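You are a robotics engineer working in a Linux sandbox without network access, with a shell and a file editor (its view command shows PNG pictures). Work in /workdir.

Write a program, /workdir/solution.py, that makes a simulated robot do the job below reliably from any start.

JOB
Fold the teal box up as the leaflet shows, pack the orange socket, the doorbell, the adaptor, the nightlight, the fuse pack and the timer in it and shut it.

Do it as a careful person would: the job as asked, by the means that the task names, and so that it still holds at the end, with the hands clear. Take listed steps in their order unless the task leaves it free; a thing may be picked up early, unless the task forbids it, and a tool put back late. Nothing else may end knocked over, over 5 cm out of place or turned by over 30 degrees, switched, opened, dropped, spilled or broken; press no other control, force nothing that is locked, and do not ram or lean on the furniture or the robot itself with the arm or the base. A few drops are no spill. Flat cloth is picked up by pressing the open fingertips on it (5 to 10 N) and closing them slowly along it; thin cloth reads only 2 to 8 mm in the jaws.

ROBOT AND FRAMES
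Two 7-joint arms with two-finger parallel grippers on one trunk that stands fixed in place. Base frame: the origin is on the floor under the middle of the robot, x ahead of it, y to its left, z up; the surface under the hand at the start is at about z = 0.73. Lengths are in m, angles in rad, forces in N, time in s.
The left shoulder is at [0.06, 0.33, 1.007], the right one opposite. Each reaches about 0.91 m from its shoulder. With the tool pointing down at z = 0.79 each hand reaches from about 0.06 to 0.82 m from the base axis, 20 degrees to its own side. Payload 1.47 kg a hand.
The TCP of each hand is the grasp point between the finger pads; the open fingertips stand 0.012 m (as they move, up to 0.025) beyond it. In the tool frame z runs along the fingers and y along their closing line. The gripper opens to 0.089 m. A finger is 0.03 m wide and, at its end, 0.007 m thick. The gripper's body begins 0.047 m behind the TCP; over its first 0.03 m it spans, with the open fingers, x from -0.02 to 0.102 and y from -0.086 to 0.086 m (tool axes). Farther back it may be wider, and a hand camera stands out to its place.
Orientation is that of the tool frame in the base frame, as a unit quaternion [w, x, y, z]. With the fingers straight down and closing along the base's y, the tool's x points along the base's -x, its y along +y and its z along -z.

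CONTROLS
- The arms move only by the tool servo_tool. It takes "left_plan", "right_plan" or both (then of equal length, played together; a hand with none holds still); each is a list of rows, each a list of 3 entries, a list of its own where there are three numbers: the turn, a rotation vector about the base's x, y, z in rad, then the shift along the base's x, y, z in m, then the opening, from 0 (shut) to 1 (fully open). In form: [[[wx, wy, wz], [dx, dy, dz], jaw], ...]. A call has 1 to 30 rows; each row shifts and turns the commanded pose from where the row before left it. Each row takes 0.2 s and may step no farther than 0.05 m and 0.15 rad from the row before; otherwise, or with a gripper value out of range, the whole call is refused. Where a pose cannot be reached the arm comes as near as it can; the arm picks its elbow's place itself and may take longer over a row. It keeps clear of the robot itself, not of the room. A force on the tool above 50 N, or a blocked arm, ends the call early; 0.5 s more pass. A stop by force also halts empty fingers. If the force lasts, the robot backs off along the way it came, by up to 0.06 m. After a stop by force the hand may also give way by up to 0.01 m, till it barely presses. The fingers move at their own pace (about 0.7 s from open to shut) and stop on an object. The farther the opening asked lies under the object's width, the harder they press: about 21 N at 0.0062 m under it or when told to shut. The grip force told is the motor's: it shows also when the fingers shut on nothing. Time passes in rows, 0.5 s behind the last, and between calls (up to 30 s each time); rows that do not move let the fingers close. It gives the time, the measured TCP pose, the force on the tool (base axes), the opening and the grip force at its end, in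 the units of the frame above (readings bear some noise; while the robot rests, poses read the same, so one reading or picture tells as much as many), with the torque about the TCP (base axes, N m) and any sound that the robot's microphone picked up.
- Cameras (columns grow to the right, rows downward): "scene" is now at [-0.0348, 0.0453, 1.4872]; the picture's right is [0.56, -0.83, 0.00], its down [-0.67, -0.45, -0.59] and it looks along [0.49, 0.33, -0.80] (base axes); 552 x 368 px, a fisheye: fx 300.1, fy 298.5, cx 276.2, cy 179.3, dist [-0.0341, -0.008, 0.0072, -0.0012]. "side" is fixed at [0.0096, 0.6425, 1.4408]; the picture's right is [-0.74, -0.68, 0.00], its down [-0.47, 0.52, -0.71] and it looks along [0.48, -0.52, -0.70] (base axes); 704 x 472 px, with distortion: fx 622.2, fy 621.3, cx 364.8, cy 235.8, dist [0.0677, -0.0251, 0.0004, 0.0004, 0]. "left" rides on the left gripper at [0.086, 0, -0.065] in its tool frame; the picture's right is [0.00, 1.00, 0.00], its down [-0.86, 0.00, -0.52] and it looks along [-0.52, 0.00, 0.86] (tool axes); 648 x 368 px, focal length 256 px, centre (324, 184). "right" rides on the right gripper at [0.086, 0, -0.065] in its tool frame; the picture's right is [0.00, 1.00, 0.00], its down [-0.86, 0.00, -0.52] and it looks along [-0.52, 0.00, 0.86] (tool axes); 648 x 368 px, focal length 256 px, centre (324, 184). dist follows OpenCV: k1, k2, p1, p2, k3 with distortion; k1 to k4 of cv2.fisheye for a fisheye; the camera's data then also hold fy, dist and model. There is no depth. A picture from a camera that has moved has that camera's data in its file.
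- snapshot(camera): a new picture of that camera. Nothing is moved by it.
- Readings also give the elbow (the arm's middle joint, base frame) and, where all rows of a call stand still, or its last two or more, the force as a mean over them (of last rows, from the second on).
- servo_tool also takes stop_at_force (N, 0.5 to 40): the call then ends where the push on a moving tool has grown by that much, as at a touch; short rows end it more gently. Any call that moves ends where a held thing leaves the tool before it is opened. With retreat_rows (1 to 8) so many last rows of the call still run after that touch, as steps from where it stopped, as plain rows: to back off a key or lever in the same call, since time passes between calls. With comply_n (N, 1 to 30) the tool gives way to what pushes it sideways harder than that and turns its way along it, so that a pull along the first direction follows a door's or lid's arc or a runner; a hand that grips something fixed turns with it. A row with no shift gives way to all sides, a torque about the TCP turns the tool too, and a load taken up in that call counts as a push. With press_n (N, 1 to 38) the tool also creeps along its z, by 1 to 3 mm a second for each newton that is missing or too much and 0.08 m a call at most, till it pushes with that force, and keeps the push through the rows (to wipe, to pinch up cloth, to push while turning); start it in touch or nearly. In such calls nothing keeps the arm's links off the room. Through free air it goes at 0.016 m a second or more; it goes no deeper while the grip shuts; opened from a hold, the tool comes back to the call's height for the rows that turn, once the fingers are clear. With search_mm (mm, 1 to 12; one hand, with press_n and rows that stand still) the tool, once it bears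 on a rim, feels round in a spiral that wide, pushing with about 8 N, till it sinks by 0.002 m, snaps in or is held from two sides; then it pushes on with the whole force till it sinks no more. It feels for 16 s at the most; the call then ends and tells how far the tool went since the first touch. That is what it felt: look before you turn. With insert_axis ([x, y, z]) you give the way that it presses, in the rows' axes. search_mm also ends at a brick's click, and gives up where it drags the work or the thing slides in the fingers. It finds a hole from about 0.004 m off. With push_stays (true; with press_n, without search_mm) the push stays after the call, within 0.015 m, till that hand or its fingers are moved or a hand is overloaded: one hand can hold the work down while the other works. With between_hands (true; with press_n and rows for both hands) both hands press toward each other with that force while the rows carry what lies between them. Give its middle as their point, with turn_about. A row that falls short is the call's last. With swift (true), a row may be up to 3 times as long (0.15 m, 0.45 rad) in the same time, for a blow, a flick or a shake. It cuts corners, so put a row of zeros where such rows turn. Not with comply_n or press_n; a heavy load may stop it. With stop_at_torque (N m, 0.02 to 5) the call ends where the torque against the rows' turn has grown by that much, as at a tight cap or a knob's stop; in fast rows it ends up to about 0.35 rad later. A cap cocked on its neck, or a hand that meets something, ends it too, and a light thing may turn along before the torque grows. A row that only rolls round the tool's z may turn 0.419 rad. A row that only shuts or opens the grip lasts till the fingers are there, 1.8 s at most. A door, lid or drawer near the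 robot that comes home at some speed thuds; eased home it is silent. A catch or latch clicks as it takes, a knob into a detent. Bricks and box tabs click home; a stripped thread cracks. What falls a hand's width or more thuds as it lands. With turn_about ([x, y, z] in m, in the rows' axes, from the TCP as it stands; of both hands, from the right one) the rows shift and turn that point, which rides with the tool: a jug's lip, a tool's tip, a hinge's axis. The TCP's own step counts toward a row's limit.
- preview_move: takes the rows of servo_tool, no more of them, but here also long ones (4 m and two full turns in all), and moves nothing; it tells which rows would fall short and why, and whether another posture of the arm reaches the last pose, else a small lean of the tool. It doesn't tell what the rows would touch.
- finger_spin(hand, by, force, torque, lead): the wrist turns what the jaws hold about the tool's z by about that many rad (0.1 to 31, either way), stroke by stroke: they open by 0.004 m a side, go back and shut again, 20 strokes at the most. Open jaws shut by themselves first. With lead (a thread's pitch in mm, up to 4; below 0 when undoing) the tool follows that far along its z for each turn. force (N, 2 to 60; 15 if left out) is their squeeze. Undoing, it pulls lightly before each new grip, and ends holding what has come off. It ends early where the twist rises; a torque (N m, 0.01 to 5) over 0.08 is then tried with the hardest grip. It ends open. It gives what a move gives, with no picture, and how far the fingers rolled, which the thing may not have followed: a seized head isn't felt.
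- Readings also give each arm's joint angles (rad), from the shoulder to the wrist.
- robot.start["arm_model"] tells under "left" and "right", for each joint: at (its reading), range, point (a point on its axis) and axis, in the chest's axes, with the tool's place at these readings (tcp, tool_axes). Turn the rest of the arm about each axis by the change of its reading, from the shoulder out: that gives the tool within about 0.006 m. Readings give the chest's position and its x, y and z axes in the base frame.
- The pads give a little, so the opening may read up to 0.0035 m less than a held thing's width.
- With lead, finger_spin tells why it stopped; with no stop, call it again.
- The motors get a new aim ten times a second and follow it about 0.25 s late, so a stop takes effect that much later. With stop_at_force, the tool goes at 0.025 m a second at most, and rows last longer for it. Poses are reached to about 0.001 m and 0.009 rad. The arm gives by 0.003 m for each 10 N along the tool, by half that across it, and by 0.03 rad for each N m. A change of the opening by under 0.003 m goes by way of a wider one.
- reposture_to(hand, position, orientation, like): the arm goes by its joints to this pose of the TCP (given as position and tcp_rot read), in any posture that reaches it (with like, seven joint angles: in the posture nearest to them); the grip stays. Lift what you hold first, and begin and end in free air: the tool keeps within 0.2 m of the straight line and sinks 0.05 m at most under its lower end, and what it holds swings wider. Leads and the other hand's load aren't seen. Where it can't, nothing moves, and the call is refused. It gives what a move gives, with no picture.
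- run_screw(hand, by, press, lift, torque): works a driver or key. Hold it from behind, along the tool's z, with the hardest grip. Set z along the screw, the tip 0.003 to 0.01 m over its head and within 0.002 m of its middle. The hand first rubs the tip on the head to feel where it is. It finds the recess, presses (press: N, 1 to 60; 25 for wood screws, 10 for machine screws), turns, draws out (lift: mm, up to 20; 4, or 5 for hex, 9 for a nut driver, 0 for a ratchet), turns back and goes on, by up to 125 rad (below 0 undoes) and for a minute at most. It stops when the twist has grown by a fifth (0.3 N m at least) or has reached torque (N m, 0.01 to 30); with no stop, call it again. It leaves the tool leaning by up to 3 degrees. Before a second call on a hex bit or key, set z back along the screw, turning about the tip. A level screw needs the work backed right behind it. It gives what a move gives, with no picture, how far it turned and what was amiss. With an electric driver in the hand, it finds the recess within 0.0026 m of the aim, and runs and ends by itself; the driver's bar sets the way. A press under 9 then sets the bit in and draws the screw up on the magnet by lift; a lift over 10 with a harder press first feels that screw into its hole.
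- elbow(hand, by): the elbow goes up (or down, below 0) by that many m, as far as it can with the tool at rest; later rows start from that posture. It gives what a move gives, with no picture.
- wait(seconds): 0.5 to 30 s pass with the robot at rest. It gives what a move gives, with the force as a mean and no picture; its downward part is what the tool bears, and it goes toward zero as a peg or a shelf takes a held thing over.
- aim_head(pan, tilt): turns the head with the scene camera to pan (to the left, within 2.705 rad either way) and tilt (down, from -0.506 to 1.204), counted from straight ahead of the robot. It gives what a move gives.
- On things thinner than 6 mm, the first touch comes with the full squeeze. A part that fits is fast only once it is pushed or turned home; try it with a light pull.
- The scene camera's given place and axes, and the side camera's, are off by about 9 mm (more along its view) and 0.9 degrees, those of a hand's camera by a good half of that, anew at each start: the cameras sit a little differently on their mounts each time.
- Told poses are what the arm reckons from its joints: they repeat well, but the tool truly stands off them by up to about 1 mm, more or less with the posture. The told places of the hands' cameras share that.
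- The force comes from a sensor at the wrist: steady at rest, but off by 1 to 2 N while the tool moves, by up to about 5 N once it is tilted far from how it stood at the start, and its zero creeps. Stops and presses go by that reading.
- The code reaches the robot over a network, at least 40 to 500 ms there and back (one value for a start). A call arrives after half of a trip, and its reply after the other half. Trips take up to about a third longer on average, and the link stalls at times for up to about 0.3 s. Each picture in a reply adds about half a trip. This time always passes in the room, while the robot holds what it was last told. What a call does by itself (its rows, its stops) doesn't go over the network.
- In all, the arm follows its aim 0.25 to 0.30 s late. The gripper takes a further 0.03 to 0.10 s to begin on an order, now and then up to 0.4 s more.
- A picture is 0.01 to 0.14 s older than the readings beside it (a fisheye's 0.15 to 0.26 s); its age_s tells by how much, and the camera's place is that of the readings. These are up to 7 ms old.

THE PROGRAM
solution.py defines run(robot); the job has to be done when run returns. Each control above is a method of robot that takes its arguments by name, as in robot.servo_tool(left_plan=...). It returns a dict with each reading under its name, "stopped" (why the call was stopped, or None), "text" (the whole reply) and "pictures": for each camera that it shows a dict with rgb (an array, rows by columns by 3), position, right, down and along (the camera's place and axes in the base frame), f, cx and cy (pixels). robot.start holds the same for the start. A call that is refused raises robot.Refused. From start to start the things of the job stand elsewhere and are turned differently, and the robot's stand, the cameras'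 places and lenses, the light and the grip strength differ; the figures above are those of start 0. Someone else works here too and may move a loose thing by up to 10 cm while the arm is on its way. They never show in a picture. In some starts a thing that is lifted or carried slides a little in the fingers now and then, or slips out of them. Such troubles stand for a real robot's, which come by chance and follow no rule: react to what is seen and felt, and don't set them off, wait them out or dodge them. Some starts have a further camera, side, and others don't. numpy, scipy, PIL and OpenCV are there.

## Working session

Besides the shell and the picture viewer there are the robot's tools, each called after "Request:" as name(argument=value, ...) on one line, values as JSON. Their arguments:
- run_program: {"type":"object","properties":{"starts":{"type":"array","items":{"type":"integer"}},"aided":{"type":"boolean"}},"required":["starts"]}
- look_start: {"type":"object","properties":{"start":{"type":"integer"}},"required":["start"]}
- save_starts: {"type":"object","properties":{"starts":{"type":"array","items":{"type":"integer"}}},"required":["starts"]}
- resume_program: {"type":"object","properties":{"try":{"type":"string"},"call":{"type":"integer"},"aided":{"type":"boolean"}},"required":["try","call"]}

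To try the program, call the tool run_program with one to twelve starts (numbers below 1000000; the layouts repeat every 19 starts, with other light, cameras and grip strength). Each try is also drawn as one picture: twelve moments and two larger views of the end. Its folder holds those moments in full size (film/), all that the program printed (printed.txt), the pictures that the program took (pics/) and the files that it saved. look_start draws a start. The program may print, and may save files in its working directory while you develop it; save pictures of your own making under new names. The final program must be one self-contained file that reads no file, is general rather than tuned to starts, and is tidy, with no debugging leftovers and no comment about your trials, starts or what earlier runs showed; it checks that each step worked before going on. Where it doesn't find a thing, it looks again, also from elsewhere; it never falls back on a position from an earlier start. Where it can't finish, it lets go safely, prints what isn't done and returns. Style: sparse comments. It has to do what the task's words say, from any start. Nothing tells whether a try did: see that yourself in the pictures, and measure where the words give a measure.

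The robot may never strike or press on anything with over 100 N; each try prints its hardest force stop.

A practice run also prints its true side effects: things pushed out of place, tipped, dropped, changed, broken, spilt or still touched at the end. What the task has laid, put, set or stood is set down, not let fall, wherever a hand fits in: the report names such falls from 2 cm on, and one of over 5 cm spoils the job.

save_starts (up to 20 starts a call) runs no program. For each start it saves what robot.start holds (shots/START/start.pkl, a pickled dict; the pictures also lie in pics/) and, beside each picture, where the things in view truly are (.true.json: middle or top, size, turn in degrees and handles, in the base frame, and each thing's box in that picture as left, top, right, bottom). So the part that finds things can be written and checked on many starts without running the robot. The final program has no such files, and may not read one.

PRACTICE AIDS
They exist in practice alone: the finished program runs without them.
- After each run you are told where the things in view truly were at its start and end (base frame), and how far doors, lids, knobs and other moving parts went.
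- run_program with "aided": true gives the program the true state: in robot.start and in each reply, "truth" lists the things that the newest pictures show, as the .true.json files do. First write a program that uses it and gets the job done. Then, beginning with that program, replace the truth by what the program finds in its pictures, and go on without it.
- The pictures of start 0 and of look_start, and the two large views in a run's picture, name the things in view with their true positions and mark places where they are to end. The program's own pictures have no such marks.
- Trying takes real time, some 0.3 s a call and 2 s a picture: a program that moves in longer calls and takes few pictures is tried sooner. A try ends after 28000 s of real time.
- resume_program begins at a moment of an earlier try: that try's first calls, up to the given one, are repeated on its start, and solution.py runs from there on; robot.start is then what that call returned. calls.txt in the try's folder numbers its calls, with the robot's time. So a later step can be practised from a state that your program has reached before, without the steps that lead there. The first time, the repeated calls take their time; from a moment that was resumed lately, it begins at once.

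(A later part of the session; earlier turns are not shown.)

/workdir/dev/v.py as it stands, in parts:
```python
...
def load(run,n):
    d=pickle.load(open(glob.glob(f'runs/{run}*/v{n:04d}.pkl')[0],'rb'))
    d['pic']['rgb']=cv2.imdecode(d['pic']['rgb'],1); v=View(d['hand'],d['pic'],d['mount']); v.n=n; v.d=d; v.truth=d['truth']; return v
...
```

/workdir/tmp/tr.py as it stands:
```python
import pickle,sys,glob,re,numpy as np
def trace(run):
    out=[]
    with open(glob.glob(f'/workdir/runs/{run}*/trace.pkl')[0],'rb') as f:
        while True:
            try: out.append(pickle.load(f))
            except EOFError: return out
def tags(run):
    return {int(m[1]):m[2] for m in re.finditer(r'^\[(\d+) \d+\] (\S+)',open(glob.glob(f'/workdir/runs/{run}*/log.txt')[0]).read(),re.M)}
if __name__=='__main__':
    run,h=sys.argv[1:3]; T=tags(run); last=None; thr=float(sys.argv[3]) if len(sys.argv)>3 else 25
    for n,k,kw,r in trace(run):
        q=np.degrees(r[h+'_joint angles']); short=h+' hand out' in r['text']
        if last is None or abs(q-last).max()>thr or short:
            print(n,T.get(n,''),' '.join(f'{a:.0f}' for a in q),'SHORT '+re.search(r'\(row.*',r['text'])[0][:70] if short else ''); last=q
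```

Request:
run_program(starts=[38,41,45,47,49,50,52,55,56], aided=true)

```text
start 38: the program ran to its end; ended at 42 s after 20 calls; force stops 0; side effects: none; picture: runs/045_start38/film.png
truly, at the start (base frame, m): teal box middle [0.36, 0.038, 0.731], turned 174.0 degrees; orange socket middle [0.27, 0.306, 0.74], turned -83.0 degrees; teal box inside top [0.36, 0.037, 0.733], turned 174.0 degrees; doorbell middle [0.373, 0.267, 0.74], turned 12.0 degrees; adaptor middle [0.495, 0.377, 0.74], turned -111.0 degrees; nightlight middle [0.389, 0.363, 0.74], turned 30.0 degrees; fuse pack middle [0.614, 0.217, 0.74], turned 171.0 degrees; timer middle [0.523, 0.25, 0.74], turned 76.0 degrees; teal box front wall middle [0.371, 0.137, 0.731], turned to -0.0 degrees (shut 90.0, open 0.0); teal box left side middle [0.475, 0.026, 0.731], turned to 0.0 degrees (shut 90.0, open 0.0); teal box wall top middle [0.374, 0.164, 0.731], turned to -0.0 degrees (shut 90.0, open 0.0); teal box left front ear middle [0.486, 0.125, 0.731], turned to -0.0 degrees (shut 90.0, open 0.0); teal box back wall middle [0.349, -0.06, 0.731], turned to -0.0 degrees (shut 90.0, open 0.0); teal box inner wall middle [0.377, 0.192, 0.731], turned to -0.0 degrees (shut 90.0, open 0.0); teal box right side middle [0.244, 0.051, 0.731], turned to 0.0 degrees (shut 90.0, open 0.0); teal box left back ear middle [0.464, -0.072, 0.731], turned to 0.0 degrees (shut 90.0, open 0.0)
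truly, at the end (base frame, m): teal box middle [0.36, 0.038, 0.731], turned 174.0 degrees; orange socket middle [0.27, 0.306, 0.74], turned -83.0 degrees; teal box inside top [0.36, 0.037, 0.733], turned 174.0 degrees; doorbell middle [0.373, 0.267, 0.74], turned 12.0 degrees; adaptor middle [0.495, 0.377, 0.74], turned -111.0 degrees; nightlight middle [0.389, 0.363, 0.74], turned 30.0 degrees; fuse pack middle [0.614, 0.217, 0.74], turned 171.0 degrees; timer middle [0.523, 0.25, 0.74], turned 76.0 degrees; teal box wall top middle [0.374, 0.164, 0.731], turned to -0.0 degrees (shut 90.0, open 0.0); teal box inner wall middle [0.377, 0.192, 0.731], turned to -0.0 degrees (shut 90.0, open 0.0); teal box back wall middle [0.349, -0.06, 0.731], turned to -0.0 degrees (shut 90.0, open 0.0); teal box front wall middle [0.371, 0.137, 0.731], turned to -0.0 degrees (shut 90.0, open 0.0); teal box lid middle [0.339, -0.153, 0.731], turned to 0.0 degrees (shut 90.0, open 0.0); teal box left lid wing middle [0.443, -0.167, 0.731], turned to 0.0 degrees (shut 90.0, open 0.0); teal box right front ear middle [0.256, 0.15, 0.731], turned to -0.0 degrees (shut 90.0, open 0.0); teal box left back ear middle [0.464, -0.072, 0.731], turned to 0.0 degrees (shut 90.0, open 0.0)
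truly, parts that move: teal box front wall turns from 90 (shut) to 0 (open) degrees: -0 at the start, -0 to -0 on the way, -0 at the end; teal box left side turns from 90 (shut) to 0 (open) degrees: 0 at the start, 0 to 0 on the way, 0 at the end; teal box wall top turns from 90 (shut) to 0 (open) degrees: -0 at the start, -0 to -0 on the way, -0 at the end; teal box left front ear turns from 90 (shut) to 0 (open) degrees: -0 at the start, -0 to -0 on the way, -0 at the end; teal box back wall turns from 90 (shut) to 0 (open) degrees: -0 at the start, -0 to -0 on the way, -0 at the end; teal box inner wall turns from 90 (shut) to 0 (open) degrees: -0 at the start, -0 to -0 on the way, -0 at the end; teal box right side turns from 90 (shut) to 0 (open) degrees: 0 at the start, 0 to 0 on the way, 0 at the end; teal box left back ear turns from 90 (shut) to 0 (open) degrees: 0 at the start, 0 to 0 on the way, 0 at the end

start 41: the program ran to its end; ended at 36 s after 18 calls; force stops 0; side effects: none; picture: runs/045_start41/film.png
truly, at the start (base frame, m): teal box middle [0.452, -0.196, 0.731], turned -163.0 degrees; orange socket middle [0.392, 0.067, 0.74], turned 91.0 degrees; teal box inside top [0.452, -0.198, 0.733], turned -163.0 degrees; doorbell middle [0.519, 0.03, 0.74], turned 76.0 degrees; adaptor middle [0.522, 0.115, 0.74], turned -139.0 degrees; nightlight middle [0.309, 0.106, 0.74], turned 179.0 degrees; fuse pack middle [0.646, 0.147, 0.74], turned 70.0 degrees; timer middle [0.631, -0.033, 0.74], turned -97.0 degrees; teal box back wall middle [0.481, -0.29, 0.731], turned to -0.0 degrees (shut 90.0, open 0.0); teal box left side middle [0.563, -0.162, 0.731], turned to 0.0 degrees (shut 90.0, open 0.0); teal box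 left back ear middle [0.592, -0.255, 0.731], turned to 0.0 degrees (shut 90.0, open 0.0); teal box right side middle [0.341, -0.23, 0.731], turned to 0.0 degrees (shut 90.0, open 0.0); teal box right back ear middle [0.37, -0.324, 0.731], turned to 0.0 degrees (shut 90.0, open 0.0); teal box front wall middle [0.423, -0.102, 0.731], turned to -0.0 degrees (shut 90.0, open 0.0); teal box lid middle [0.509, -0.38, 0.731], turned to 0.0 degrees (shut 90.0, open 0.0); teal box wall top middle [0.415, -0.075, 0.731], turned to -0.0 degrees (shut 90.0, open 0.0)
truly, at the end (base frame, m): teal box middle [0.452, -0.196, 0.731], turned -163.0 degrees; orange socket middle [0.392, 0.067, 0.74], turned 91.0 degrees; teal box inside top [0.452, -0.198, 0.733], turned -163.0 degrees; doorbell middle [0.519, 0.03, 0.74], turned 76.0 degrees; adaptor middle [0.522, 0.115, 0.74], turned -139.0 degrees; nightlight middle [0.309, 0.106, 0.74], turned 179.0 degrees; fuse pack middle [0.646, 0.147, 0.74], turned 70.0 degrees; timer middle [0.631, -0.033, 0.74], turned -97.0 degrees; teal box inner wall middle [0.406, -0.049, 0.731], turned to -0.0 degrees (shut 90.0, open 0.0); teal box wall top middle [0.415, -0.075, 0.731], turned to -0.0 degrees (shut 90.0, open 0.0); teal box front wall middle [0.423, -0.102, 0.731], turned to -0.0 degrees (shut 90.0, open 0.0); teal box right back ear middle [0.37, -0.324, 0.731], turned to 0.0 degrees (shut 90.0, open 0.0); teal box back wall middle [0.481, -0.29, 0.731], turned to -0.0 degrees (shut 90.0, open 0.0); teal box right lid wing middle [0.409, -0.414, 0.731], turned to 0.0 degrees (shut 90.0, open 0.0); teal box lid middle [0.509, -0.38, 0.731], turned to 0.0 degrees (shut 90.0, open 0.0); teal box left front ear middle [0.533,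 -0.066, 0.731], turned to -0.0 degrees (shut 90.0, open 0.0)
truly, parts that move: teal box back wall turns from 90 (shut) to 0 (open) degrees: -0 at the start, -0 to -0 on the way, -0 at the end; teal box left side turns from 90 (shut) to 0 (open) degrees: 0 at the start, 0 to 0 on the way, 0 at the end; teal box left back ear turns from 90 (shut) to 0 (open) degrees: 0 at the start, 0 to 0 on the way, 0 at the end; teal box right side turns from 90 (shut) to 0 (open) degrees: 0 at the start, 0 to 0 on the way, 0 at the end; teal box right back ear turns from 90 (shut) to 0 (open) degrees: 0 at the start, 0 to 0 on the way, 0 at the end; teal box front wall turns from 90 (shut) to 0 (open) degrees: -0 at the start, -0 to -0 on the way, -0 at the end; teal box lid turns from 90 (shut) to 0 (open) degrees: 0 at the start, 0 to 0 on the way, 0 at the end; teal box wall top turns from 90 (shut) to 0 (open) degrees: -0 at the start, -0 to -0 on the way, -0 at the end

start 45: the program ran to its end; ended at 5 s after 5 calls; force stops 0; side effects: none; picture: runs/045_start45/film.png
truly, at the start (base frame, m): teal box middle [0.486, -0.064, 0.731], turned -167.0 degrees; orange socket middle [0.313, 0.351, 0.74], turned -70.0 degrees; teal box inside top [0.486, -0.066, 0.733], turned -167.0 degrees; doorbell middle [0.642, 0.293, 0.74], turned -94.0 degrees; adaptor middle [0.452, 0.156, 0.74], turned 91.0 degrees; nightlight middle [0.577, 0.421, 0.74], turned -6.0 degrees; fuse pack middle [0.498, 0.321, 0.74], turned -10.0 degrees; timer middle [0.527, 0.201, 0.74], turned -22.0 degrees; teal box front wall middle [0.463, 0.032, 0.731], turned to -0.0 degrees (shut 90.0, open 0.0); teal box wall top middle [0.457, 0.059, 0.731], turned to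 -0.0 degrees (shut 90.0, open 0.0); teal box right side middle [0.372, -0.091, 0.731], turned to 0.0 degrees (shut 90.0, open 0.0); teal box inner wall middle [0.45, 0.086, 0.731], turned to -0.0 degrees (shut 90.0, open 0.0); teal box right front ear middle [0.35, 0.006, 0.731], turned to -0.0 degrees (shut 90.0, open 0.0); teal box left side middle [0.599, -0.038, 0.731], turned to 0.0 degrees (shut 90.0, open 0.0); teal box back wall middle [0.508, -0.161, 0.731], turned to -0.0 degrees (shut 90.0, open 0.0); teal box left front ear middle [0.576, 0.059, 0.731], turned to -0.0 degrees (shut 90.0, open 0.0)
truly, at the end (base frame, m): teal box middle [0.486, -0.064, 0.731], turned -167.0 degrees; orange socket middle [0.313, 0.351, 0.74], turned -70.0 degrees; teal box inside top [0.486, -0.066, 0.733], turned -167.0 degrees; doorbell middle [0.642, 0.293, 0.74], turned -94.0 degrees; adaptor middle [0.452, 0.156, 0.74], turned 91.0 degrees; nightlight middle [0.577, 0.421, 0.74], turned -6.0 degrees; fuse pack middle [0.498, 0.321, 0.74], turned -10.0 degrees; timer middle [0.527, 0.201, 0.74], turned -22.0 degrees; teal box right side middle [0.372, -0.091, 0.731], turned to 0.0 degrees (shut 90.0, open 0.0); teal box front wall middle [0.463, 0.032, 0.731], turned to -0.0 degrees (shut 90.0, open 0.0); teal box back wall middle [0.508, -0.161, 0.731], turned to -0.0 degrees (shut 90.0, open 0.0); teal box wall top middle [0.457, 0.059, 0.731], turned to -0.0 degrees (shut 90.0, open 0.0); teal box right front ear middle [0.35, 0.006, 0.731], turned to -0.0 degrees (shut 90.0, open 0.0); teal box right back ear middle [0.395, -0.187, 0.731], turned to 0.0 degrees (shut 90.0, open 0.0); teal box inner wall middle [0.45, 0.086, 0.731], turned to -0.0 degrees (shut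 90.0, open 0.0); teal box left side middle [0.599, -0.038, 0.731], turned to 0.0 degrees (shut 90.0, open 0.0)
truly, parts that move: teal box front wall turns from 90 (shut) to 0 (open) degrees: -0 at the start, -0 to -0 on the way, -0 at the end; teal box wall top turns from 90 (shut) to 0 (open) degrees: -0 at the start, -0 to -0 on the way, -0 at the end; teal box right side turns from 90 (shut) to 0 (open) degrees: 0 at the start, 0 to 0 on the way, 0 at the end; teal box inner wall turns from 90 (shut) to 0 (open) degrees: -0 at the start, -0 to -0 on the way, -0 at the end; teal box right front ear turns from 90 (shut) to 0 (open) degrees: -0 at the start, -0 to -0 on the way, -0 at the end; teal box left side turns from 90 (shut) to 0 (open) degrees: 0 at the start, 0 to 0 on the way, 0 at the end; teal box back wall turns from 90 (shut) to 0 (open) degrees: -0 at the start, -0 to -0 on the way, -0 at the end; teal box left front ear turns from 90 (shut) to 0 (open) degrees: -0 at the start, -0 to -0 on the way, -0 at the end

start 47: the program ran to its end; ended at 5 s after 5 calls; force stops 0; side effects: none; picture: runs/045_start47/film.png
truly, at the start (base frame, m): teal box middle [0.422, -0.035, 0.731], turned -175.0 degrees; orange socket middle [0.419, 0.262, 0.74], turned -180.0 degrees; teal box inside top [0.422, -0.036, 0.733], turned -175.0 degrees; doorbell middle [0.429, 0.384, 0.74], turned -91.0 degrees; adaptor middle [0.618, 0.311, 0.74], turned -179.0 degrees; nightlight middle [0.321, 0.337, 0.74], turned 120.0 degrees; fuse pack middle [0.469, 0.207, 0.74], turned -88.0 degrees; timer middle [0.543, 0.212, 0.74], turned 88.0 degrees; teal box front wall middle [0.413, 0.064, 0.731], turned to -0.0 degrees (shut 90.0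, open 0.0); teal box left front ear middle [0.529, 0.075, 0.731], turned to -0.0 degrees (shut 90.0, open 0.0); teal box wall top middle [0.411, 0.091, 0.731], turned to -0.0 degrees (shut 90.0, open 0.0); teal box left side middle [0.538, -0.024, 0.731], turned to 0.0 degrees (shut 90.0, open 0.0); teal box inner wall middle [0.408, 0.119, 0.731], turned to -0.0 degrees (shut 90.0, open 0.0); teal box back wall middle [0.431, -0.133, 0.731], turned to -0.0 degrees (shut 90.0, open 0.0); teal box right front ear middle [0.298, 0.054, 0.731], turned to -0.0 degrees (shut 90.0, open 0.0); teal box left back ear middle [0.547, -0.122, 0.731], turned to 0.0 degrees (shut 90.0, open 0.0)
truly, at the end (base frame, m): teal box middle [0.422, -0.035, 0.731], turned -175.0 degrees; orange socket middle [0.419, 0.262, 0.74], turned -180.0 degrees; teal box inside top [0.422, -0.036, 0.733], turned -175.0 degrees; doorbell middle [0.429, 0.384, 0.74], turned -91.0 degrees; adaptor middle [0.618, 0.311, 0.74], turned -179.0 degrees; nightlight middle [0.321, 0.337, 0.74], turned 120.0 degrees; fuse pack middle [0.469, 0.207, 0.74], turned -88.0 degrees; timer middle [0.543, 0.212, 0.74], turned 88.0 degrees; teal box front wall middle [0.413, 0.064, 0.731], turned to -0.0 degrees (shut 90.0, open 0.0); teal box left side middle [0.538, -0.024, 0.731], turned to 0.0 degrees (shut 90.0, open 0.0); teal box wall top middle [0.411, 0.091, 0.731], turned to -0.0 degrees (shut 90.0, open 0.0); teal box left front ear middle [0.529, 0.075, 0.731], turned to -0.0 degrees (shut 90.0, open 0.0); teal box back wall middle [0.431, -0.133, 0.731], turned to -0.0 degrees (shut 90.0, open 0.0); teal box inner wall middle [0.408, 0.119, 0.731], turned to -0.0 degrees (shut 90.0, open 0.0); teal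 box left back ear middle [0.547, -0.122, 0.731], turned to 0.0 degrees (shut 90.0, open 0.0); teal box right side middle [0.306, -0.045, 0.731], turned to 0.0 degrees (shut 90.0, open 0.0)
truly, parts that move: teal box front wall turns from 90 (shut) to 0 (open) degrees: -0 at the start, -0 to -0 on the way, -0 at the end; teal box left front ear turns from 90 (shut) to 0 (open) degrees: -0 at the start, -0 to -0 on the way, -0 at the end; teal box wall top turns from 90 (shut) to 0 (open) degrees: -0 at the start, -0 to -0 on the way, -0 at the end; teal box left side turns from 90 (shut) to 0 (open) degrees: 0 at the start, 0 to 0 on the way, 0 at the end; teal box inner wall turns from 90 (shut) to 0 (open) degrees: -0 at the start, -0 to -0 on the way, -0 at the end; teal box back wall turns from 90 (shut) to 0 (open) degrees: -0 at the start, -0 to -0 on the way, -0 at the end; teal box right front ear turns from 90 (shut) to 0 (open) degrees: -0 at the start, -0 to -0 on the way, -0 at the end; teal box left back ear turns from 90 (shut) to 0 (open) degrees: 0 at the start, 0 to 0 on the way, 0 at the end

start 49: the program ran to its end; ended at 31 s after 18 calls; force stops 0; side effects: none; picture: runs/045_start49/film.png
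truly, at the start (base frame, m): teal box middle [0.6, -0.181, 0.731], turned -177.0 degrees; orange socket middle [0.415, 0.0, 0.74], turned 177.0 degrees; teal box inside top [0.6, -0.183, 0.733], turned -177.0 degrees; doorbell middle [0.386, 0.141, 0.74], turned -140.0 degrees; adaptor middle [0.507, 0.117, 0.74], turned -179.0 degrees; nightlight middle [0.564, 0.226, 0.74], turned 164.0 degrees; fuse pack middle [0.462, 0.248, 0.74], turned -18.0 degrees; timer middle [0.645, 0.088, 0.74], turned 168.0 degrees; teal box right side middle [0.484, -0.186, 0.731], turned to 0.0 degrees (shut 90.0, open 0.0); teal box right front ear middle [0.48, -0.087, 0.731], turned to -0.0 degrees (shut 90.0, open 0.0); teal box right back ear middle [0.489, -0.285, 0.731], turned to 0.0 degrees (shut 90.0, open 0.0); teal box front wall middle [0.596, -0.082, 0.731], turned to -0.0 degrees (shut 90.0, open 0.0); teal box back wall middle [0.605, -0.28, 0.731], turned to -0.0 degrees (shut 90.0, open 0.0); teal box wall top middle [0.594, -0.055, 0.731], turned to -0.0 degrees (shut 90.0, open 0.0); teal box right lid wing middle [0.504, -0.381, 0.731], turned to 0.0 degrees (shut 90.0, open 0.0); teal box inner wall middle [0.593, -0.027, 0.731], turned to -0.0 degrees (shut 90.0, open 0.0)
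truly, at the end (base frame, m): teal box middle [0.6, -0.181, 0.731], turned -177.0 degrees; orange socket middle [0.415, 0.0, 0.74], turned 177.0 degrees; teal box inside top [0.6, -0.183, 0.733], turned -177.0 degrees; doorbell middle [0.386, 0.141, 0.74], turned -140.0 degrees; adaptor middle [0.507, 0.117, 0.74], turned -179.0 degrees; nightlight middle [0.564, 0.226, 0.74], turned 164.0 degrees; fuse pack middle [0.462, 0.248, 0.74], turned -18.0 degrees; timer middle [0.645, 0.088, 0.74], turned 168.0 degrees; teal box right back ear middle [0.489, -0.285, 0.731], turned to 0.0 degrees (shut 90.0, open 0.0); teal box right front ear middle [0.48, -0.087, 0.731], turned to -0.0 degrees (shut 90.0, open 0.0); teal box right lid wing middle [0.504, -0.381, 0.731], turned to 0.0 degrees (shut 90.0, open 0.0); teal box inner wall middle [0.593, -0.027, 0.731], turned to -0.0 degrees (shut 90.0, open 0.0); teal box wall top middle [0.594, -0.055, 0.731], turned to -0.0 degrees (shut 90.0, open 0.0); teal box front wall middle [0.596, -0.082, 0.731], turned to -0.0 degrees (shut 90.0, open 0.0); teal box right side middle [0.484, -0.186, 0.731], turned to 0.0 degrees (shut 90.0, open 0.0); teal box back wall middle [0.605, -0.28, 0.731], turned to -0.0 degrees (shut 90.0, open 0.0)
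truly, parts that move: teal box right side turns from 90 (shut) to 0 (open) degrees: 0 at the start, 0 to 0 on the way, 0 at the end; teal box right front ear turns from 90 (shut) to 0 (open) degrees: -0 at the start, -0 to -0 on the way, -0 at the end; teal box right back ear turns from 90 (shut) to 0 (open) degrees: 0 at the start, 0 to 0 on the way, 0 at the end; teal box front wall turns from 90 (shut) to 0 (open) degrees: -0 at the start, -0 to -0 on the way, -0 at the end; teal box back wall turns from 90 (shut) to 0 (open) degrees: -0 at the start, -0 to -0 on the way, -0 at the end; teal box wall top turns from 90 (shut) to 0 (open) degrees: -0 at the start, -0 to -0 on the way, -0 at the end; teal box right lid wing turns from 90 (shut) to 0 (open) degrees: 0 at the start, 0 to 0 on the way, 0 at the end; teal box inner wall turns from 90 (shut) to 0 (open) degrees: -0 at the start, -0 to -0 on the way, -0 at the end

start 50: the program ran to its end; ended at 29 s after 15 calls; force stops 0; side effects: none; picture: runs/045_start50/film.png
truly, at the start (base frame, m): teal box middle [0.525, -0.052, 0.731], turned -143.0 degrees; orange socket middle [0.406, 0.305, 0.74], turned 152.0 degrees; teal box inside top [0.526, -0.054, 0.733], turned -143.0 degrees; doorbell middle [0.426, 0.188, 0.74], turned 75.0 degrees; adaptor middle [0.531, 0.188, 0.74], turned -94.0 degrees; nightlight middle [0.677, 0.277, 0.74], turned 83.0 degrees; fuse pack middle [0.506, 0.318, 0.74], turned -30.0 degrees; timer middle [0.634, 0.158, 0.74], turned -35.0 degrees; teal box right side middle [0.432, -0.123, 0.731], turned to 0.0 degrees (shut 90.0, open 0.0); teal box right front ear middle [0.372, -0.043, 0.731], turned to -0.0 degrees (shut 90.0, open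 0.0); teal box front wall middle [0.465, 0.026, 0.731], turned to -0.0 degrees (shut 90.0, open 0.0); teal box right back ear middle [0.492, -0.201, 0.731], turned to 0.0 degrees (shut 90.0, open 0.0); teal box wall top middle [0.448, 0.048, 0.731], turned to -0.0 degrees (shut 90.0, open 0.0); teal box back wall middle [0.585, -0.131, 0.731], turned to -0.0 degrees (shut 90.0, open 0.0); teal box inner wall middle [0.431, 0.07, 0.731], turned to -0.0 degrees (shut 90.0, open 0.0); teal box left side middle [0.617, 0.019, 0.731], turned to 0.0 degrees (shut 90.0, open 0.0)
truly, at the end (base frame, m): teal box middle [0.525, -0.052, 0.731], turned -143.0 degrees; orange socket middle [0.406, 0.305, 0.74], turned 152.0 degrees; teal box inside top [0.526, -0.054, 0.733], turned -143.0 degrees; doorbell middle [0.426, 0.188, 0.74], turned 75.0 degrees; adaptor middle [0.531, 0.188, 0.74], turned -94.0 degrees; nightlight middle [0.677, 0.277, 0.74], turned 83.0 degrees; fuse pack middle [0.506, 0.318, 0.74], turned -30.0 degrees; timer middle [0.634, 0.158, 0.74], turned -35.0 degrees; teal box right back ear middle [0.492, -0.201, 0.731], turned to 0.0 degrees (shut 90.0, open 0.0); teal box wall top middle [0.448, 0.048, 0.731], turned to -0.0 degrees (shut 90.0, open 0.0); teal box inner wall middle [0.431, 0.07, 0.731], turned to -0.0 degrees (shut 90.0, open 0.0); teal box front wall middle [0.465, 0.026, 0.731], turned to -0.0 degrees (shut 90.0, open 0.0); teal box left front ear middle [0.556, 0.098, 0.731], turned to -0.0 degrees (shut 90.0, open 0.0); teal box right side middle [0.432, -0.123, 0.731], turned to 0.0 degrees (shut 90.0, open 0.0); teal box right lid wing middle [0.56, -0.271, 0.731], turned to 0.0 degrees (shut 90.0, open 0.0); teal box back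 wall middle [0.585, -0.131, 0.731], turned to -0.0 degrees (shut 90.0, open 0.0)
truly, parts that move: teal box right side turns from 90 (shut) to 0 (open) degrees: 0 at the start, 0 to 0 on the way, 0 at the end; teal box right front ear turns from 90 (shut) to 0 (open) degrees: -0 at the start, -0 to -0 on the way, -0 at the end; teal box front wall turns from 90 (shut) to 0 (open) degrees: -0 at the start, -0 to -0 on the way, -0 at the end; teal box right back ear turns from 90 (shut) to 0 (open) degrees: 0 at the start, 0 to 0 on the way, 0 at the end; teal box wall top turns from 90 (shut) to 0 (open) degrees: -0 at the start, -0 to -0 on the way, -0 at the end; teal box back wall turns from 90 (shut) to 0 (open) degrees: -0 at the start, -0 to -0 on the way, -0 at the end; teal box inner wall turns from 90 (shut) to 0 (open) degrees: -0 at the start, -0 to -0 on the way, -0 at the end; teal box left side turns from 90 (shut) to 0 (open) degrees: 0 at the start, 0 to 0 on the way, 0 at the end

start 52: the program ran to its end; ended at 26 s after 16 calls; force stops 0; side effects: none; picture: runs/045_start52/film.png
truly, at the start (base frame, m): teal box middle [0.446, -0.164, 0.731], turned 167.0 degrees; orange socket middle [0.497, 0.214, 0.74], turned -79.0 degrees; teal box inside top [0.445, -0.166, 0.733], turned 167.0 degrees; doorbell middle [0.391, 0.175, 0.74], turned -14.0 degrees; adaptor middle [0.555, 0.125, 0.74], turned -80.0 degrees; nightlight middle [0.326, 0.081, 0.74], turned 151.0 degrees; fuse pack middle [0.463, 0.102, 0.74], turned 34.0 degrees; timer middle [0.647, 0.193, 0.74], turned -143.0 degrees; teal box right front ear middle [0.355, -0.04, 0.731], turned to -0.0 degrees (shut 90.0, open 0.0); teal box right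 side middle [0.332, -0.138, 0.731], turned to 0.0 degrees (shut 90.0, open 0.0); teal box front wall middle [0.468, -0.068, 0.731], turned to -0.0 degrees (shut 90.0, open 0.0); teal box wall top middle [0.474, -0.041, 0.731], turned to -0.0 degrees (shut 90.0, open 0.0); teal box inner wall middle [0.481, -0.014, 0.731], turned to -0.0 degrees (shut 90.0, open 0.0); teal box right back ear middle [0.31, -0.233, 0.731], turned to 0.0 degrees (shut 90.0, open 0.0); teal box back wall middle [0.423, -0.26, 0.731], turned to -0.0 degrees (shut 90.0, open 0.0); teal box left front ear middle [0.581, -0.093, 0.731], turned to -0.0 degrees (shut 90.0, open 0.0)
truly, at the end (base frame, m): teal box middle [0.446, -0.164, 0.731], turned 167.0 degrees; orange socket middle [0.497, 0.214, 0.74], turned -79.0 degrees; teal box inside top [0.445, -0.166, 0.733], turned 167.0 degrees; doorbell middle [0.391, 0.175, 0.74], turned -14.0 degrees; adaptor middle [0.555, 0.125, 0.74], turned -80.0 degrees; nightlight middle [0.326, 0.081, 0.74], turned 151.0 degrees; fuse pack middle [0.463, 0.102, 0.74], turned 34.0 degrees; timer middle [0.647, 0.193, 0.74], turned -143.0 degrees; teal box back wall middle [0.423, -0.26, 0.731], turned to -0.0 degrees (shut 90.0, open 0.0); teal box lid middle [0.402, -0.351, 0.731], turned to 0.0 degrees (shut 90.0, open 0.0); teal box wall top middle [0.474, -0.041, 0.731], turned to -0.0 degrees (shut 90.0, open 0.0); teal box inner wall middle [0.481, -0.014, 0.731], turned to -0.0 degrees (shut 90.0, open 0.0); teal box front wall middle [0.468, -0.068, 0.731], turned to -0.0 degrees (shut 90.0, open 0.0); teal box right front ear middle [0.355, -0.04, 0.731], turned to -0.0 degrees (shut 90.0, open 0.0); teal box left lid wing middle [0.504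, -0.378, 0.731], turned to 0.0 degrees (shut 90.0, open 0.0); teal box left back ear middle [0.536, -0.286, 0.731], turned to 0.0 degrees (shut 90.0, open 0.0)
truly, parts that move: teal box right front ear turns from 90 (shut) to 0 (open) degrees: -0 at the start, -0 to -0 on the way, -0 at the end; teal box right side turns from 90 (shut) to 0 (open) degrees: 0 at the start, 0 to 0 on the way, 0 at the end; teal box front wall turns from 90 (shut) to 0 (open) degrees: -0 at the start, -0 to -0 on the way, -0 at the end; teal box wall top turns from 90 (shut) to 0 (open) degrees: -0 at the start, -0 to -0 on the way, -0 at the end; teal box inner wall turns from 90 (shut) to 0 (open) degrees: -0 at the start, -0 to -0 on the way, -0 at the end; teal box right back ear turns from 90 (shut) to 0 (open) degrees: 0 at the start, 0 to 0 on the way, 0 at the end; teal box back wall turns from 90 (shut) to 0 (open) degrees: -0 at the start, -0 to -0 on the way, -0 at the end; teal box left front ear turns from 90 (shut) to 0 (open) degrees: -0 at the start, -0 to -0 on the way, -0 at the end

start 55: the program ran to its end; ended at 30 s after 19 calls; force stops 0; side effects: none; picture: runs/045_start55/film.png
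truly, at the start (base frame, m): teal box middle [0.386, -0.214, 0.731], turned 171.0 degrees; orange socket middle [0.26, -0.008, 0.74], turned 7.0 degrees; teal box inside top [0.386, -0.216, 0.733], turned 171.0 degrees; doorbell middle [0.46, 0.031, 0.74], turned 75.0 degrees; adaptor middle [0.487, 0.135, 0.74], turned 49.0 degrees; nightlight middle [0.575, -0.054, 0.74], turned -81.0 degrees; fuse pack middle [0.525, 0.246, 0.74], turned -121.0 degrees; timer middle [0.327, 0.145, 0.74], turned 136.0 degrees; teal box front wall middle [0.402, -0.117, 0.731], turned to -0.0 degrees (shut 90.0, open 0.0); teal box wall top middle [0.406, -0.089, 0.731], turned to -0.0 degrees (shut 90.0, open 0.0); teal box left front ear middle [0.517, -0.134, 0.731], turned to -0.0 degrees (shut 90.0, open 0.0); teal box inner wall middle [0.41, -0.062, 0.731], turned to -0.0 degrees (shut 90.0, open 0.0); teal box left side middle [0.501, -0.233, 0.731], turned to 0.0 degrees (shut 90.0, open 0.0); teal box right front ear middle [0.287, -0.098, 0.731], turned to -0.0 degrees (shut 90.0, open 0.0); teal box right side middle [0.272, -0.196, 0.731], turned to 0.0 degrees (shut 90.0, open 0.0); teal box back wall middle [0.371, -0.312, 0.731], turned to -0.0 degrees (shut 90.0, open 0.0)
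truly, at the end (base frame, m): teal box middle [0.386, -0.214, 0.731], turned 171.0 degrees; orange socket middle [0.26, -0.008, 0.74], turned 7.0 degrees; teal box inside top [0.386, -0.216, 0.733], turned 171.0 degrees; doorbell middle [0.46, 0.031, 0.74], turned 75.0 degrees; adaptor middle [0.487, 0.135, 0.74], turned 49.0 degrees; nightlight middle [0.575, -0.054, 0.74], turned -81.0 degrees; fuse pack middle [0.525, 0.246, 0.74], turned -121.0 degrees; timer middle [0.327, 0.145, 0.74], turned 136.0 degrees; teal box wall top middle [0.406, -0.089, 0.731], turned to -0.0 degrees (shut 90.0, open 0.0); teal box back wall middle [0.371, -0.312, 0.731], turned to -0.0 degrees (shut 90.0, open 0.0); teal box inner wall middle [0.41, -0.062, 0.731], turned to -0.0 degrees (shut 90.0, open 0.0); teal box lid middle [0.356, -0.404, 0.731], turned to 0.0 degrees (shut 90.0, open 0.0); teal box front wall middle [0.402, -0.117, 0.731], turned to -0.0 degrees (shut 90.0, open 0.0); teal box right front ear middle [0.287, -0.098, 0.731], turned to -0.0 degrees (shut 90.0, open 0.0); teal box right lid wing middle [0.252, -0.391, 0.731], turned to 0.0 degrees (shut 90.0, open 0.0); teal box left lid wing middle [0.46, -0.424, 0.731], turned to 0.0 degrees (shut 90.0, open 0.0)
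truly, parts that move: teal box front wall turns from 90 (shut) to 0 (open) degrees: -0 at the start, -0 to -0 on the way, -0 at the end; teal box wall top turns from 90 (shut) to 0 (open) degrees: -0 at the start, -0 to -0 on the way, -0 at the end; teal box left front ear turns from 90 (shut) to 0 (open) degrees: -0 at the start, -0 to -0 on the way, -0 at the end; teal box inner wall turns from 90 (shut) to 0 (open) degrees: -0 at the start, -0 to -0 on the way, -0 at the end; teal box left side turns from 90 (shut) to 0 (open) degrees: 0 at the start, 0 to 0 on the way, 0 at the end; teal box right front ear turns from 90 (shut) to 0 (open) degrees: -0 at the start, -0 to -0 on the way, -0 at the end; teal box right side turns from 90 (shut) to 0 (open) degrees: 0 at the start, 0 to 0 on the way, 0 at the end; teal box back wall turns from 90 (shut) to 0 (open) degrees: -0 at the start, -0 to -0 on the way, -0 at the end

start 56: the program ran to its end; ended at 44 s after 20 calls; force stops 0; side effects: none; picture: runs/045_start56/film.png
truly, at the start (base frame, m): teal box middle [0.434, -0.07, 0.731], turned 176.0 degrees; orange socket middle [0.421, 0.162, 0.74], turned 11.0 degrees; teal box inside top [0.434, -0.072, 0.733], turned 176.0 degrees; doorbell middle [0.476, 0.299, 0.74], turned -66.0 degrees; adaptor middle [0.375, 0.316, 0.74], turned 89.0 degrees; nightlight middle [0.652, 0.225, 0.74], turned -63.0 degrees; fuse pack middle [0.553, 0.177, 0.74], turned -64.0 degrees; timer middle [0.663, 0.132, 0.74], turned 130.0 degrees; teal box front wall middle [0.441, 0.029, 0.731], turned to -0.0 degrees (shut 90.0, open 0.0); teal box left side middle [0.55, -0.078, 0.731], turned to 0.0 degrees (shut 90.0, open 0.0); teal box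 wall top middle [0.442, 0.056, 0.731], turned to -0.0 degrees (shut 90.0, open 0.0); teal box back wall middle [0.427, -0.169, 0.731], turned to -0.0 degrees (shut 90.0, open 0.0); teal box left front ear middle [0.556, 0.022, 0.731], turned to -0.0 degrees (shut 90.0, open 0.0); teal box inner wall middle [0.444, 0.084, 0.731], turned to -0.0 degrees (shut 90.0, open 0.0); teal box right side middle [0.318, -0.062, 0.731], turned to 0.0 degrees (shut 90.0, open 0.0); teal box left back ear middle [0.543, -0.176, 0.731], turned to 0.0 degrees (shut 90.0, open 0.0)
truly, at the end (base frame, m): teal box middle [0.434, -0.07, 0.731], turned 176.0 degrees; orange socket middle [0.421, 0.162, 0.74], turned 11.0 degrees; teal box inside top [0.434, -0.072, 0.733], turned 176.0 degrees; doorbell middle [0.476, 0.299, 0.74], turned -66.0 degrees; adaptor middle [0.375, 0.316, 0.74], turned 89.0 degrees; nightlight middle [0.652, 0.225, 0.74], turned -63.0 degrees; fuse pack middle [0.553, 0.177, 0.74], turned -64.0 degrees; timer middle [0.663, 0.132, 0.74], turned 130.0 degrees; teal box wall top middle [0.442, 0.056, 0.731], turned to -0.0 degrees (shut 90.0, open 0.0); teal box inner wall middle [0.444, 0.084, 0.731], turned to -0.0 degrees (shut 90.0, open 0.0); teal box back wall middle [0.427, -0.169, 0.731], turned to -0.0 degrees (shut 90.0, open 0.0); teal box lid middle [0.42, -0.262, 0.731], turned to 0.0 degrees (shut 90.0, open 0.0); teal box front wall middle [0.441, 0.029, 0.731], turned to -0.0 degrees (shut 90.0, open 0.0); teal box right front ear middle [0.325, 0.038, 0.731], turned to -0.0 degrees (shut 90.0, open 0.0); teal box right lid wing middle [0.315, -0.258, 0.731], turned to 0.0 degrees (shut 90.0, open 0.0); teal box right back ear middle [0.311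, -0.16, 0.731], turned to 0.0 degrees (shut 90.0, open 0.0)
truly, parts that move: teal box front wall turns from 90 (shut) to 0 (open) degrees: -0 at the start, -0 to -0 on the way, -0 at the end; teal box left side turns from 90 (shut) to 0 (open) degrees: 0 at the start, 0 to 0 on the way, 0 at the end; teal box wall top turns from 90 (shut) to 0 (open) degrees: -0 at the start, -0 to -0 on the way, -0 at the end; teal box back wall turns from 90 (shut) to 0 (open) degrees: -0 at the start, -0 to -0 on the way, -0 at the end; teal box left front ear turns from 90 (shut) to 0 (open) degrees: -0 at the start, -0 to -0 on the way, -0 at the end; teal box inner wall turns from 90 (shut) to 0 (open) degrees: -0 at the start, -0 to -0 on the way, -0 at the end; teal box right side turns from 90 (shut) to 0 (open) degrees: 0 at the start, 0 to 0 on the way, 0 at the end; teal box left back ear turns from 90 (shut) to 0 (open) degrees: 0 at the start, 0 to 0 on the way, 0 at the end
```

```bash
cd /workdir; for s in 45 47; do cut -c1-330 runs/045_start$s/log.txt | tail -n 3; done; python3 - <<'EOF'
import sys; sys.path.insert(0,'tmp')
from tr import *
for run in ('045_start38','045_start45','045_start47','045_start56'):
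    print(run)
    for n,k,kw,r in trace(run):
        print(' ',n,k,kw.get('hand',''),round(r['time_s'],1),np.degrees(r['left_joint angles']).round().astype(int),np.degrees(r['right_joint angles']).round().astype(int),[l[:150] for l in r['text'].split('\n') if k=='elbow' and not l.startswith(('left_','right_','time','chest','head','truth'))])
import pickle,glob
for n in range(0,19,2):
    s=pickle.load(open(f'shots/{n}/start.pkl','rb')); print(n,np.round(s['left_position'],2),np.round(s['left_tcp_rot'],2),np.degrees(s['left_joint angles']).round(),np.round(s['right_position'],2),np.degrees(s['right_joint angles']).round())
EOF
```

```text
== 0 look over the table call 0 t 0
[1 3] survey:649 |l [424.3 348.  285.8] e[0. 0. 0.] F[-0.3 -0.3  0.1] g0.0 J[ 136 -112  -26  119  -77  156 -175] |r [448.8 -59.4 258.1] e[ 8.1 18.5 -1.6] F[ 0.   0.2 -0.5] g0.0 J[  23    0   12  114    0   66 -145] || left hand out of reach, approached as far as the arm can: row 9 (row 9: the arm would meet the robot's body; sho
== FAILED Failed('the left hand cannot reach its place')
== 0 look over the table call 0 t 0
[1 2] survey:649 |l [476.9 372.  295.2] e[0. 0. 0.] F[-0.3  0.  -0.1] g0.0 J[ 134 -107  -30  111  -87  152 -175] |r [452.5  -8.5 318.6] e[11.5 34.4 10.4] F[-0.2 -0.1  0. ] g0.0 J[  33    6    7   97   -1   78 -140] || left hand out of reach, approached as far as the arm can: row 7 (row 7: joint 7 at its end (1 is at the shoulder
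== FAILED Failed('the left hand cannot reach its place')
045_start38
  1 servo_tool  3.7 [-21 -29   3 135   1  74  41] [  41   -5    2  109    0   76 -137] []
  2 servo_tool  7.5 [  9 -30  -7 137  -4  72 -54] [  37  -14   -2  122   -1   72 -144] []
  3 servo_tool  11.3 [  36  -24  -16  133   -7   69 -146] [  33  -19   -7  131   -3   69 -152] []
  4 servo_tool  12.3 [  36  -24  -16  133   -7   69 -146] [  33  -19   -7  131   -3   69 -152] []
  7 servo_tool  16.9 [ 21 -11  -5 121  -1  70 -43] [ 19  -8   2 118   0  70 -41] []
  8 servo_tool  19.7 [ 17  -4  -2 113  -1  72  14] [ 16  -2   4 110   0  72  19] []
  11 servo_tool  28.0 [ 15 -20  14 148   6  51 105] [ 14 -19  16 148   6  52 104] []
  14 servo_tool  33.3 [ 38 -24 -21 158  21  39 -15] [ 39 -19 -13 155  27  36 -13] []
  15 elbow left 34.3 [ 38 -24 -21 158  21  39 -15] [ 39 -19 -13 155  27  36 -13] ['left hand out of reach, approached as far as the arm can: row 1']
  16 servo_tool  37.7 [  60  -30  -54  162   26   33 -103] [  62  -16  -37  156   54   31 -111] []
  17 elbow left 39.3 [  28  -18  -19  159   50   44 -120] [  62  -16  -37  156   54   31 -111] ['left hand out of reach, approached as far as the arm can: row 1']
  18 elbow right 40.9 [  28  -18  -20  159   50   44 -120] [  32  -13   -7  155   62   38 -117] ['right hand out of reach, approached as far as the arm can: row 1']
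045_start45
  1 servo_tool  2.7 [ 136 -112  -26  119  -77  156 -175] [  23    0   12  114    0   66 -145] []
045_start47
  1 servo_tool  2.4 [ 134 -107  -30  111  -87  152 -175] [  33    6    7   97   -1   78 -140] []
045_start56
  1 servo_tool  3.8 [-52 -20  41 121  13  74  44] [  28   -6    4  115    0   71 -148] []
  2 elbow left 5.2 [-39 -17  30 121   9  74  48] [  28   -6    4  115    0   71 -148] ['left hand out of reach, approached as far as the arm can: row 1']
  3 servo_tool  9.2 [-14 -22  17 129   7  71 -58] [  27  -13    2  124    1   69 -151] []
  4 servo_tool  13.0 [   8  -23    9  134    4   69 -155] [  25  -19    0  131    0   68 -154] []
  5 servo_tool  14.1 [   8  -23    9  134    4   69 -155] [  25  -19    0  131    0   68 -154] []
  8 servo_tool  19.2 [ -7 -12  21 122   5  69 -48] [ 12  -8   9 118   1  70 -42] []
  9 elbow left 20.4 [ -7 -12  21 121   5  70 -48] [ 12  -8   9 118   1  70 -42] ['left hand out of reach, approached as far as the arm can: row 1']
  10 servo_tool  23.3 [-11  -5  24 114   2  71  12] [  9  -2  11 110   0  72  20] []
  13 servo_tool  32.3 [ -3  -1  42 130   1  51 118] [ -1 -19  11 148   5  51  86] []
  16 servo_tool  37.9 [  4  -6  28 142  38  37 -16] [ 19 -16 -14 151  25  45 -31] []
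  17 servo_tool  41.4 [   7   -4   19  146   66   39 -118] [  31  -11  -30  151   47   48 -123] []
  18 elbow right 42.6 [   7   -4   19  146   66   39 -118] [  31  -11  -30  151   47   48 -123] ['right hand out of reach, approached as far as the arm can: row 1']
0 [0.44 0.46 1.01] [ 0. -0.  1.  0.] [-45. -15.  23. 124.   6.  70. 155.] [0.45 0.09 1.02] [  43.   19.    5.   84.   -2.   77. -132.]
2 [0.42 0.2  1.07] [0. 0. 1. 0.] [  64.  -25.  -35.  119.  -14.   82. -147.] [ 0.44 -0.15  1.04] [  83.  -20.  -50.  116.  -15.   77. -141.]
4 [0.48 0.22 0.98] [0. 0. 1. 0.] [  94.  -25.  -71.  121.  -25.   70. -146.] [ 0.44 -0.13  1.06] [  56.  -10.  -26.  111.   -5.   78. -149.]
6 [0.39 0.25 1.07] [0. 0. 1. 0.] [  44.  -31.  -23.  125.  -12.   83. -155.] [ 0.46 -0.08  0.99] [  26.   -1.    6.  115.    0.   66. -148.]
8 [0.47 0.29 1.  ] [0. 0. 1. 0.] [  77.  -29.  -60.  124.  -26.   73. -152.] [ 0.38 -0.1   1.07] [  50.  -17.  -12.  117.   -3.   79. -141.]
10 [0.41 0.22 1.07] [0. 0. 1. 0.] [  59.  -28.  -32.  122.  -14.   83. -149.] [ 0.39 -0.06  1.07] [  35.  -11.    4.  112.    1.   79. -141.]
12 [0.5  0.32 0.99] [ 0. -0.  1.  0.] [  76.  -21.  -66.  120.  -20.   70. -162.] [ 0.48 -0.1   1.02] [  24.    1.    5.  108.    0.   71. -151.]
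14 [0.41 0.21 1.07] [ 0.  0.  1. -0.] [  37.  -22.  -15.  121.   -6.   80. -156.] [ 0.45 -0.12  0.98] [  37.   -6.   -8.  121.   -1.   65. -151.]
16 [0.43 0.47 1.  ] [0. 0. 1. 0.] [-74. -23.  46. 126.  17.  71. 144.] [ 0.39 -0.03  1.07] [  38.   -6.    4.  107.    0.   79. -138.]
18 [0.53 0.34 0.98] [ 0. -0.  1.  0.] [ -86.   27.   96.  115.  -29.   71. -159.] [ 0.46 -0.05  0.97] [  26.    4.    9.  113.   -1.   63. -144.]
```

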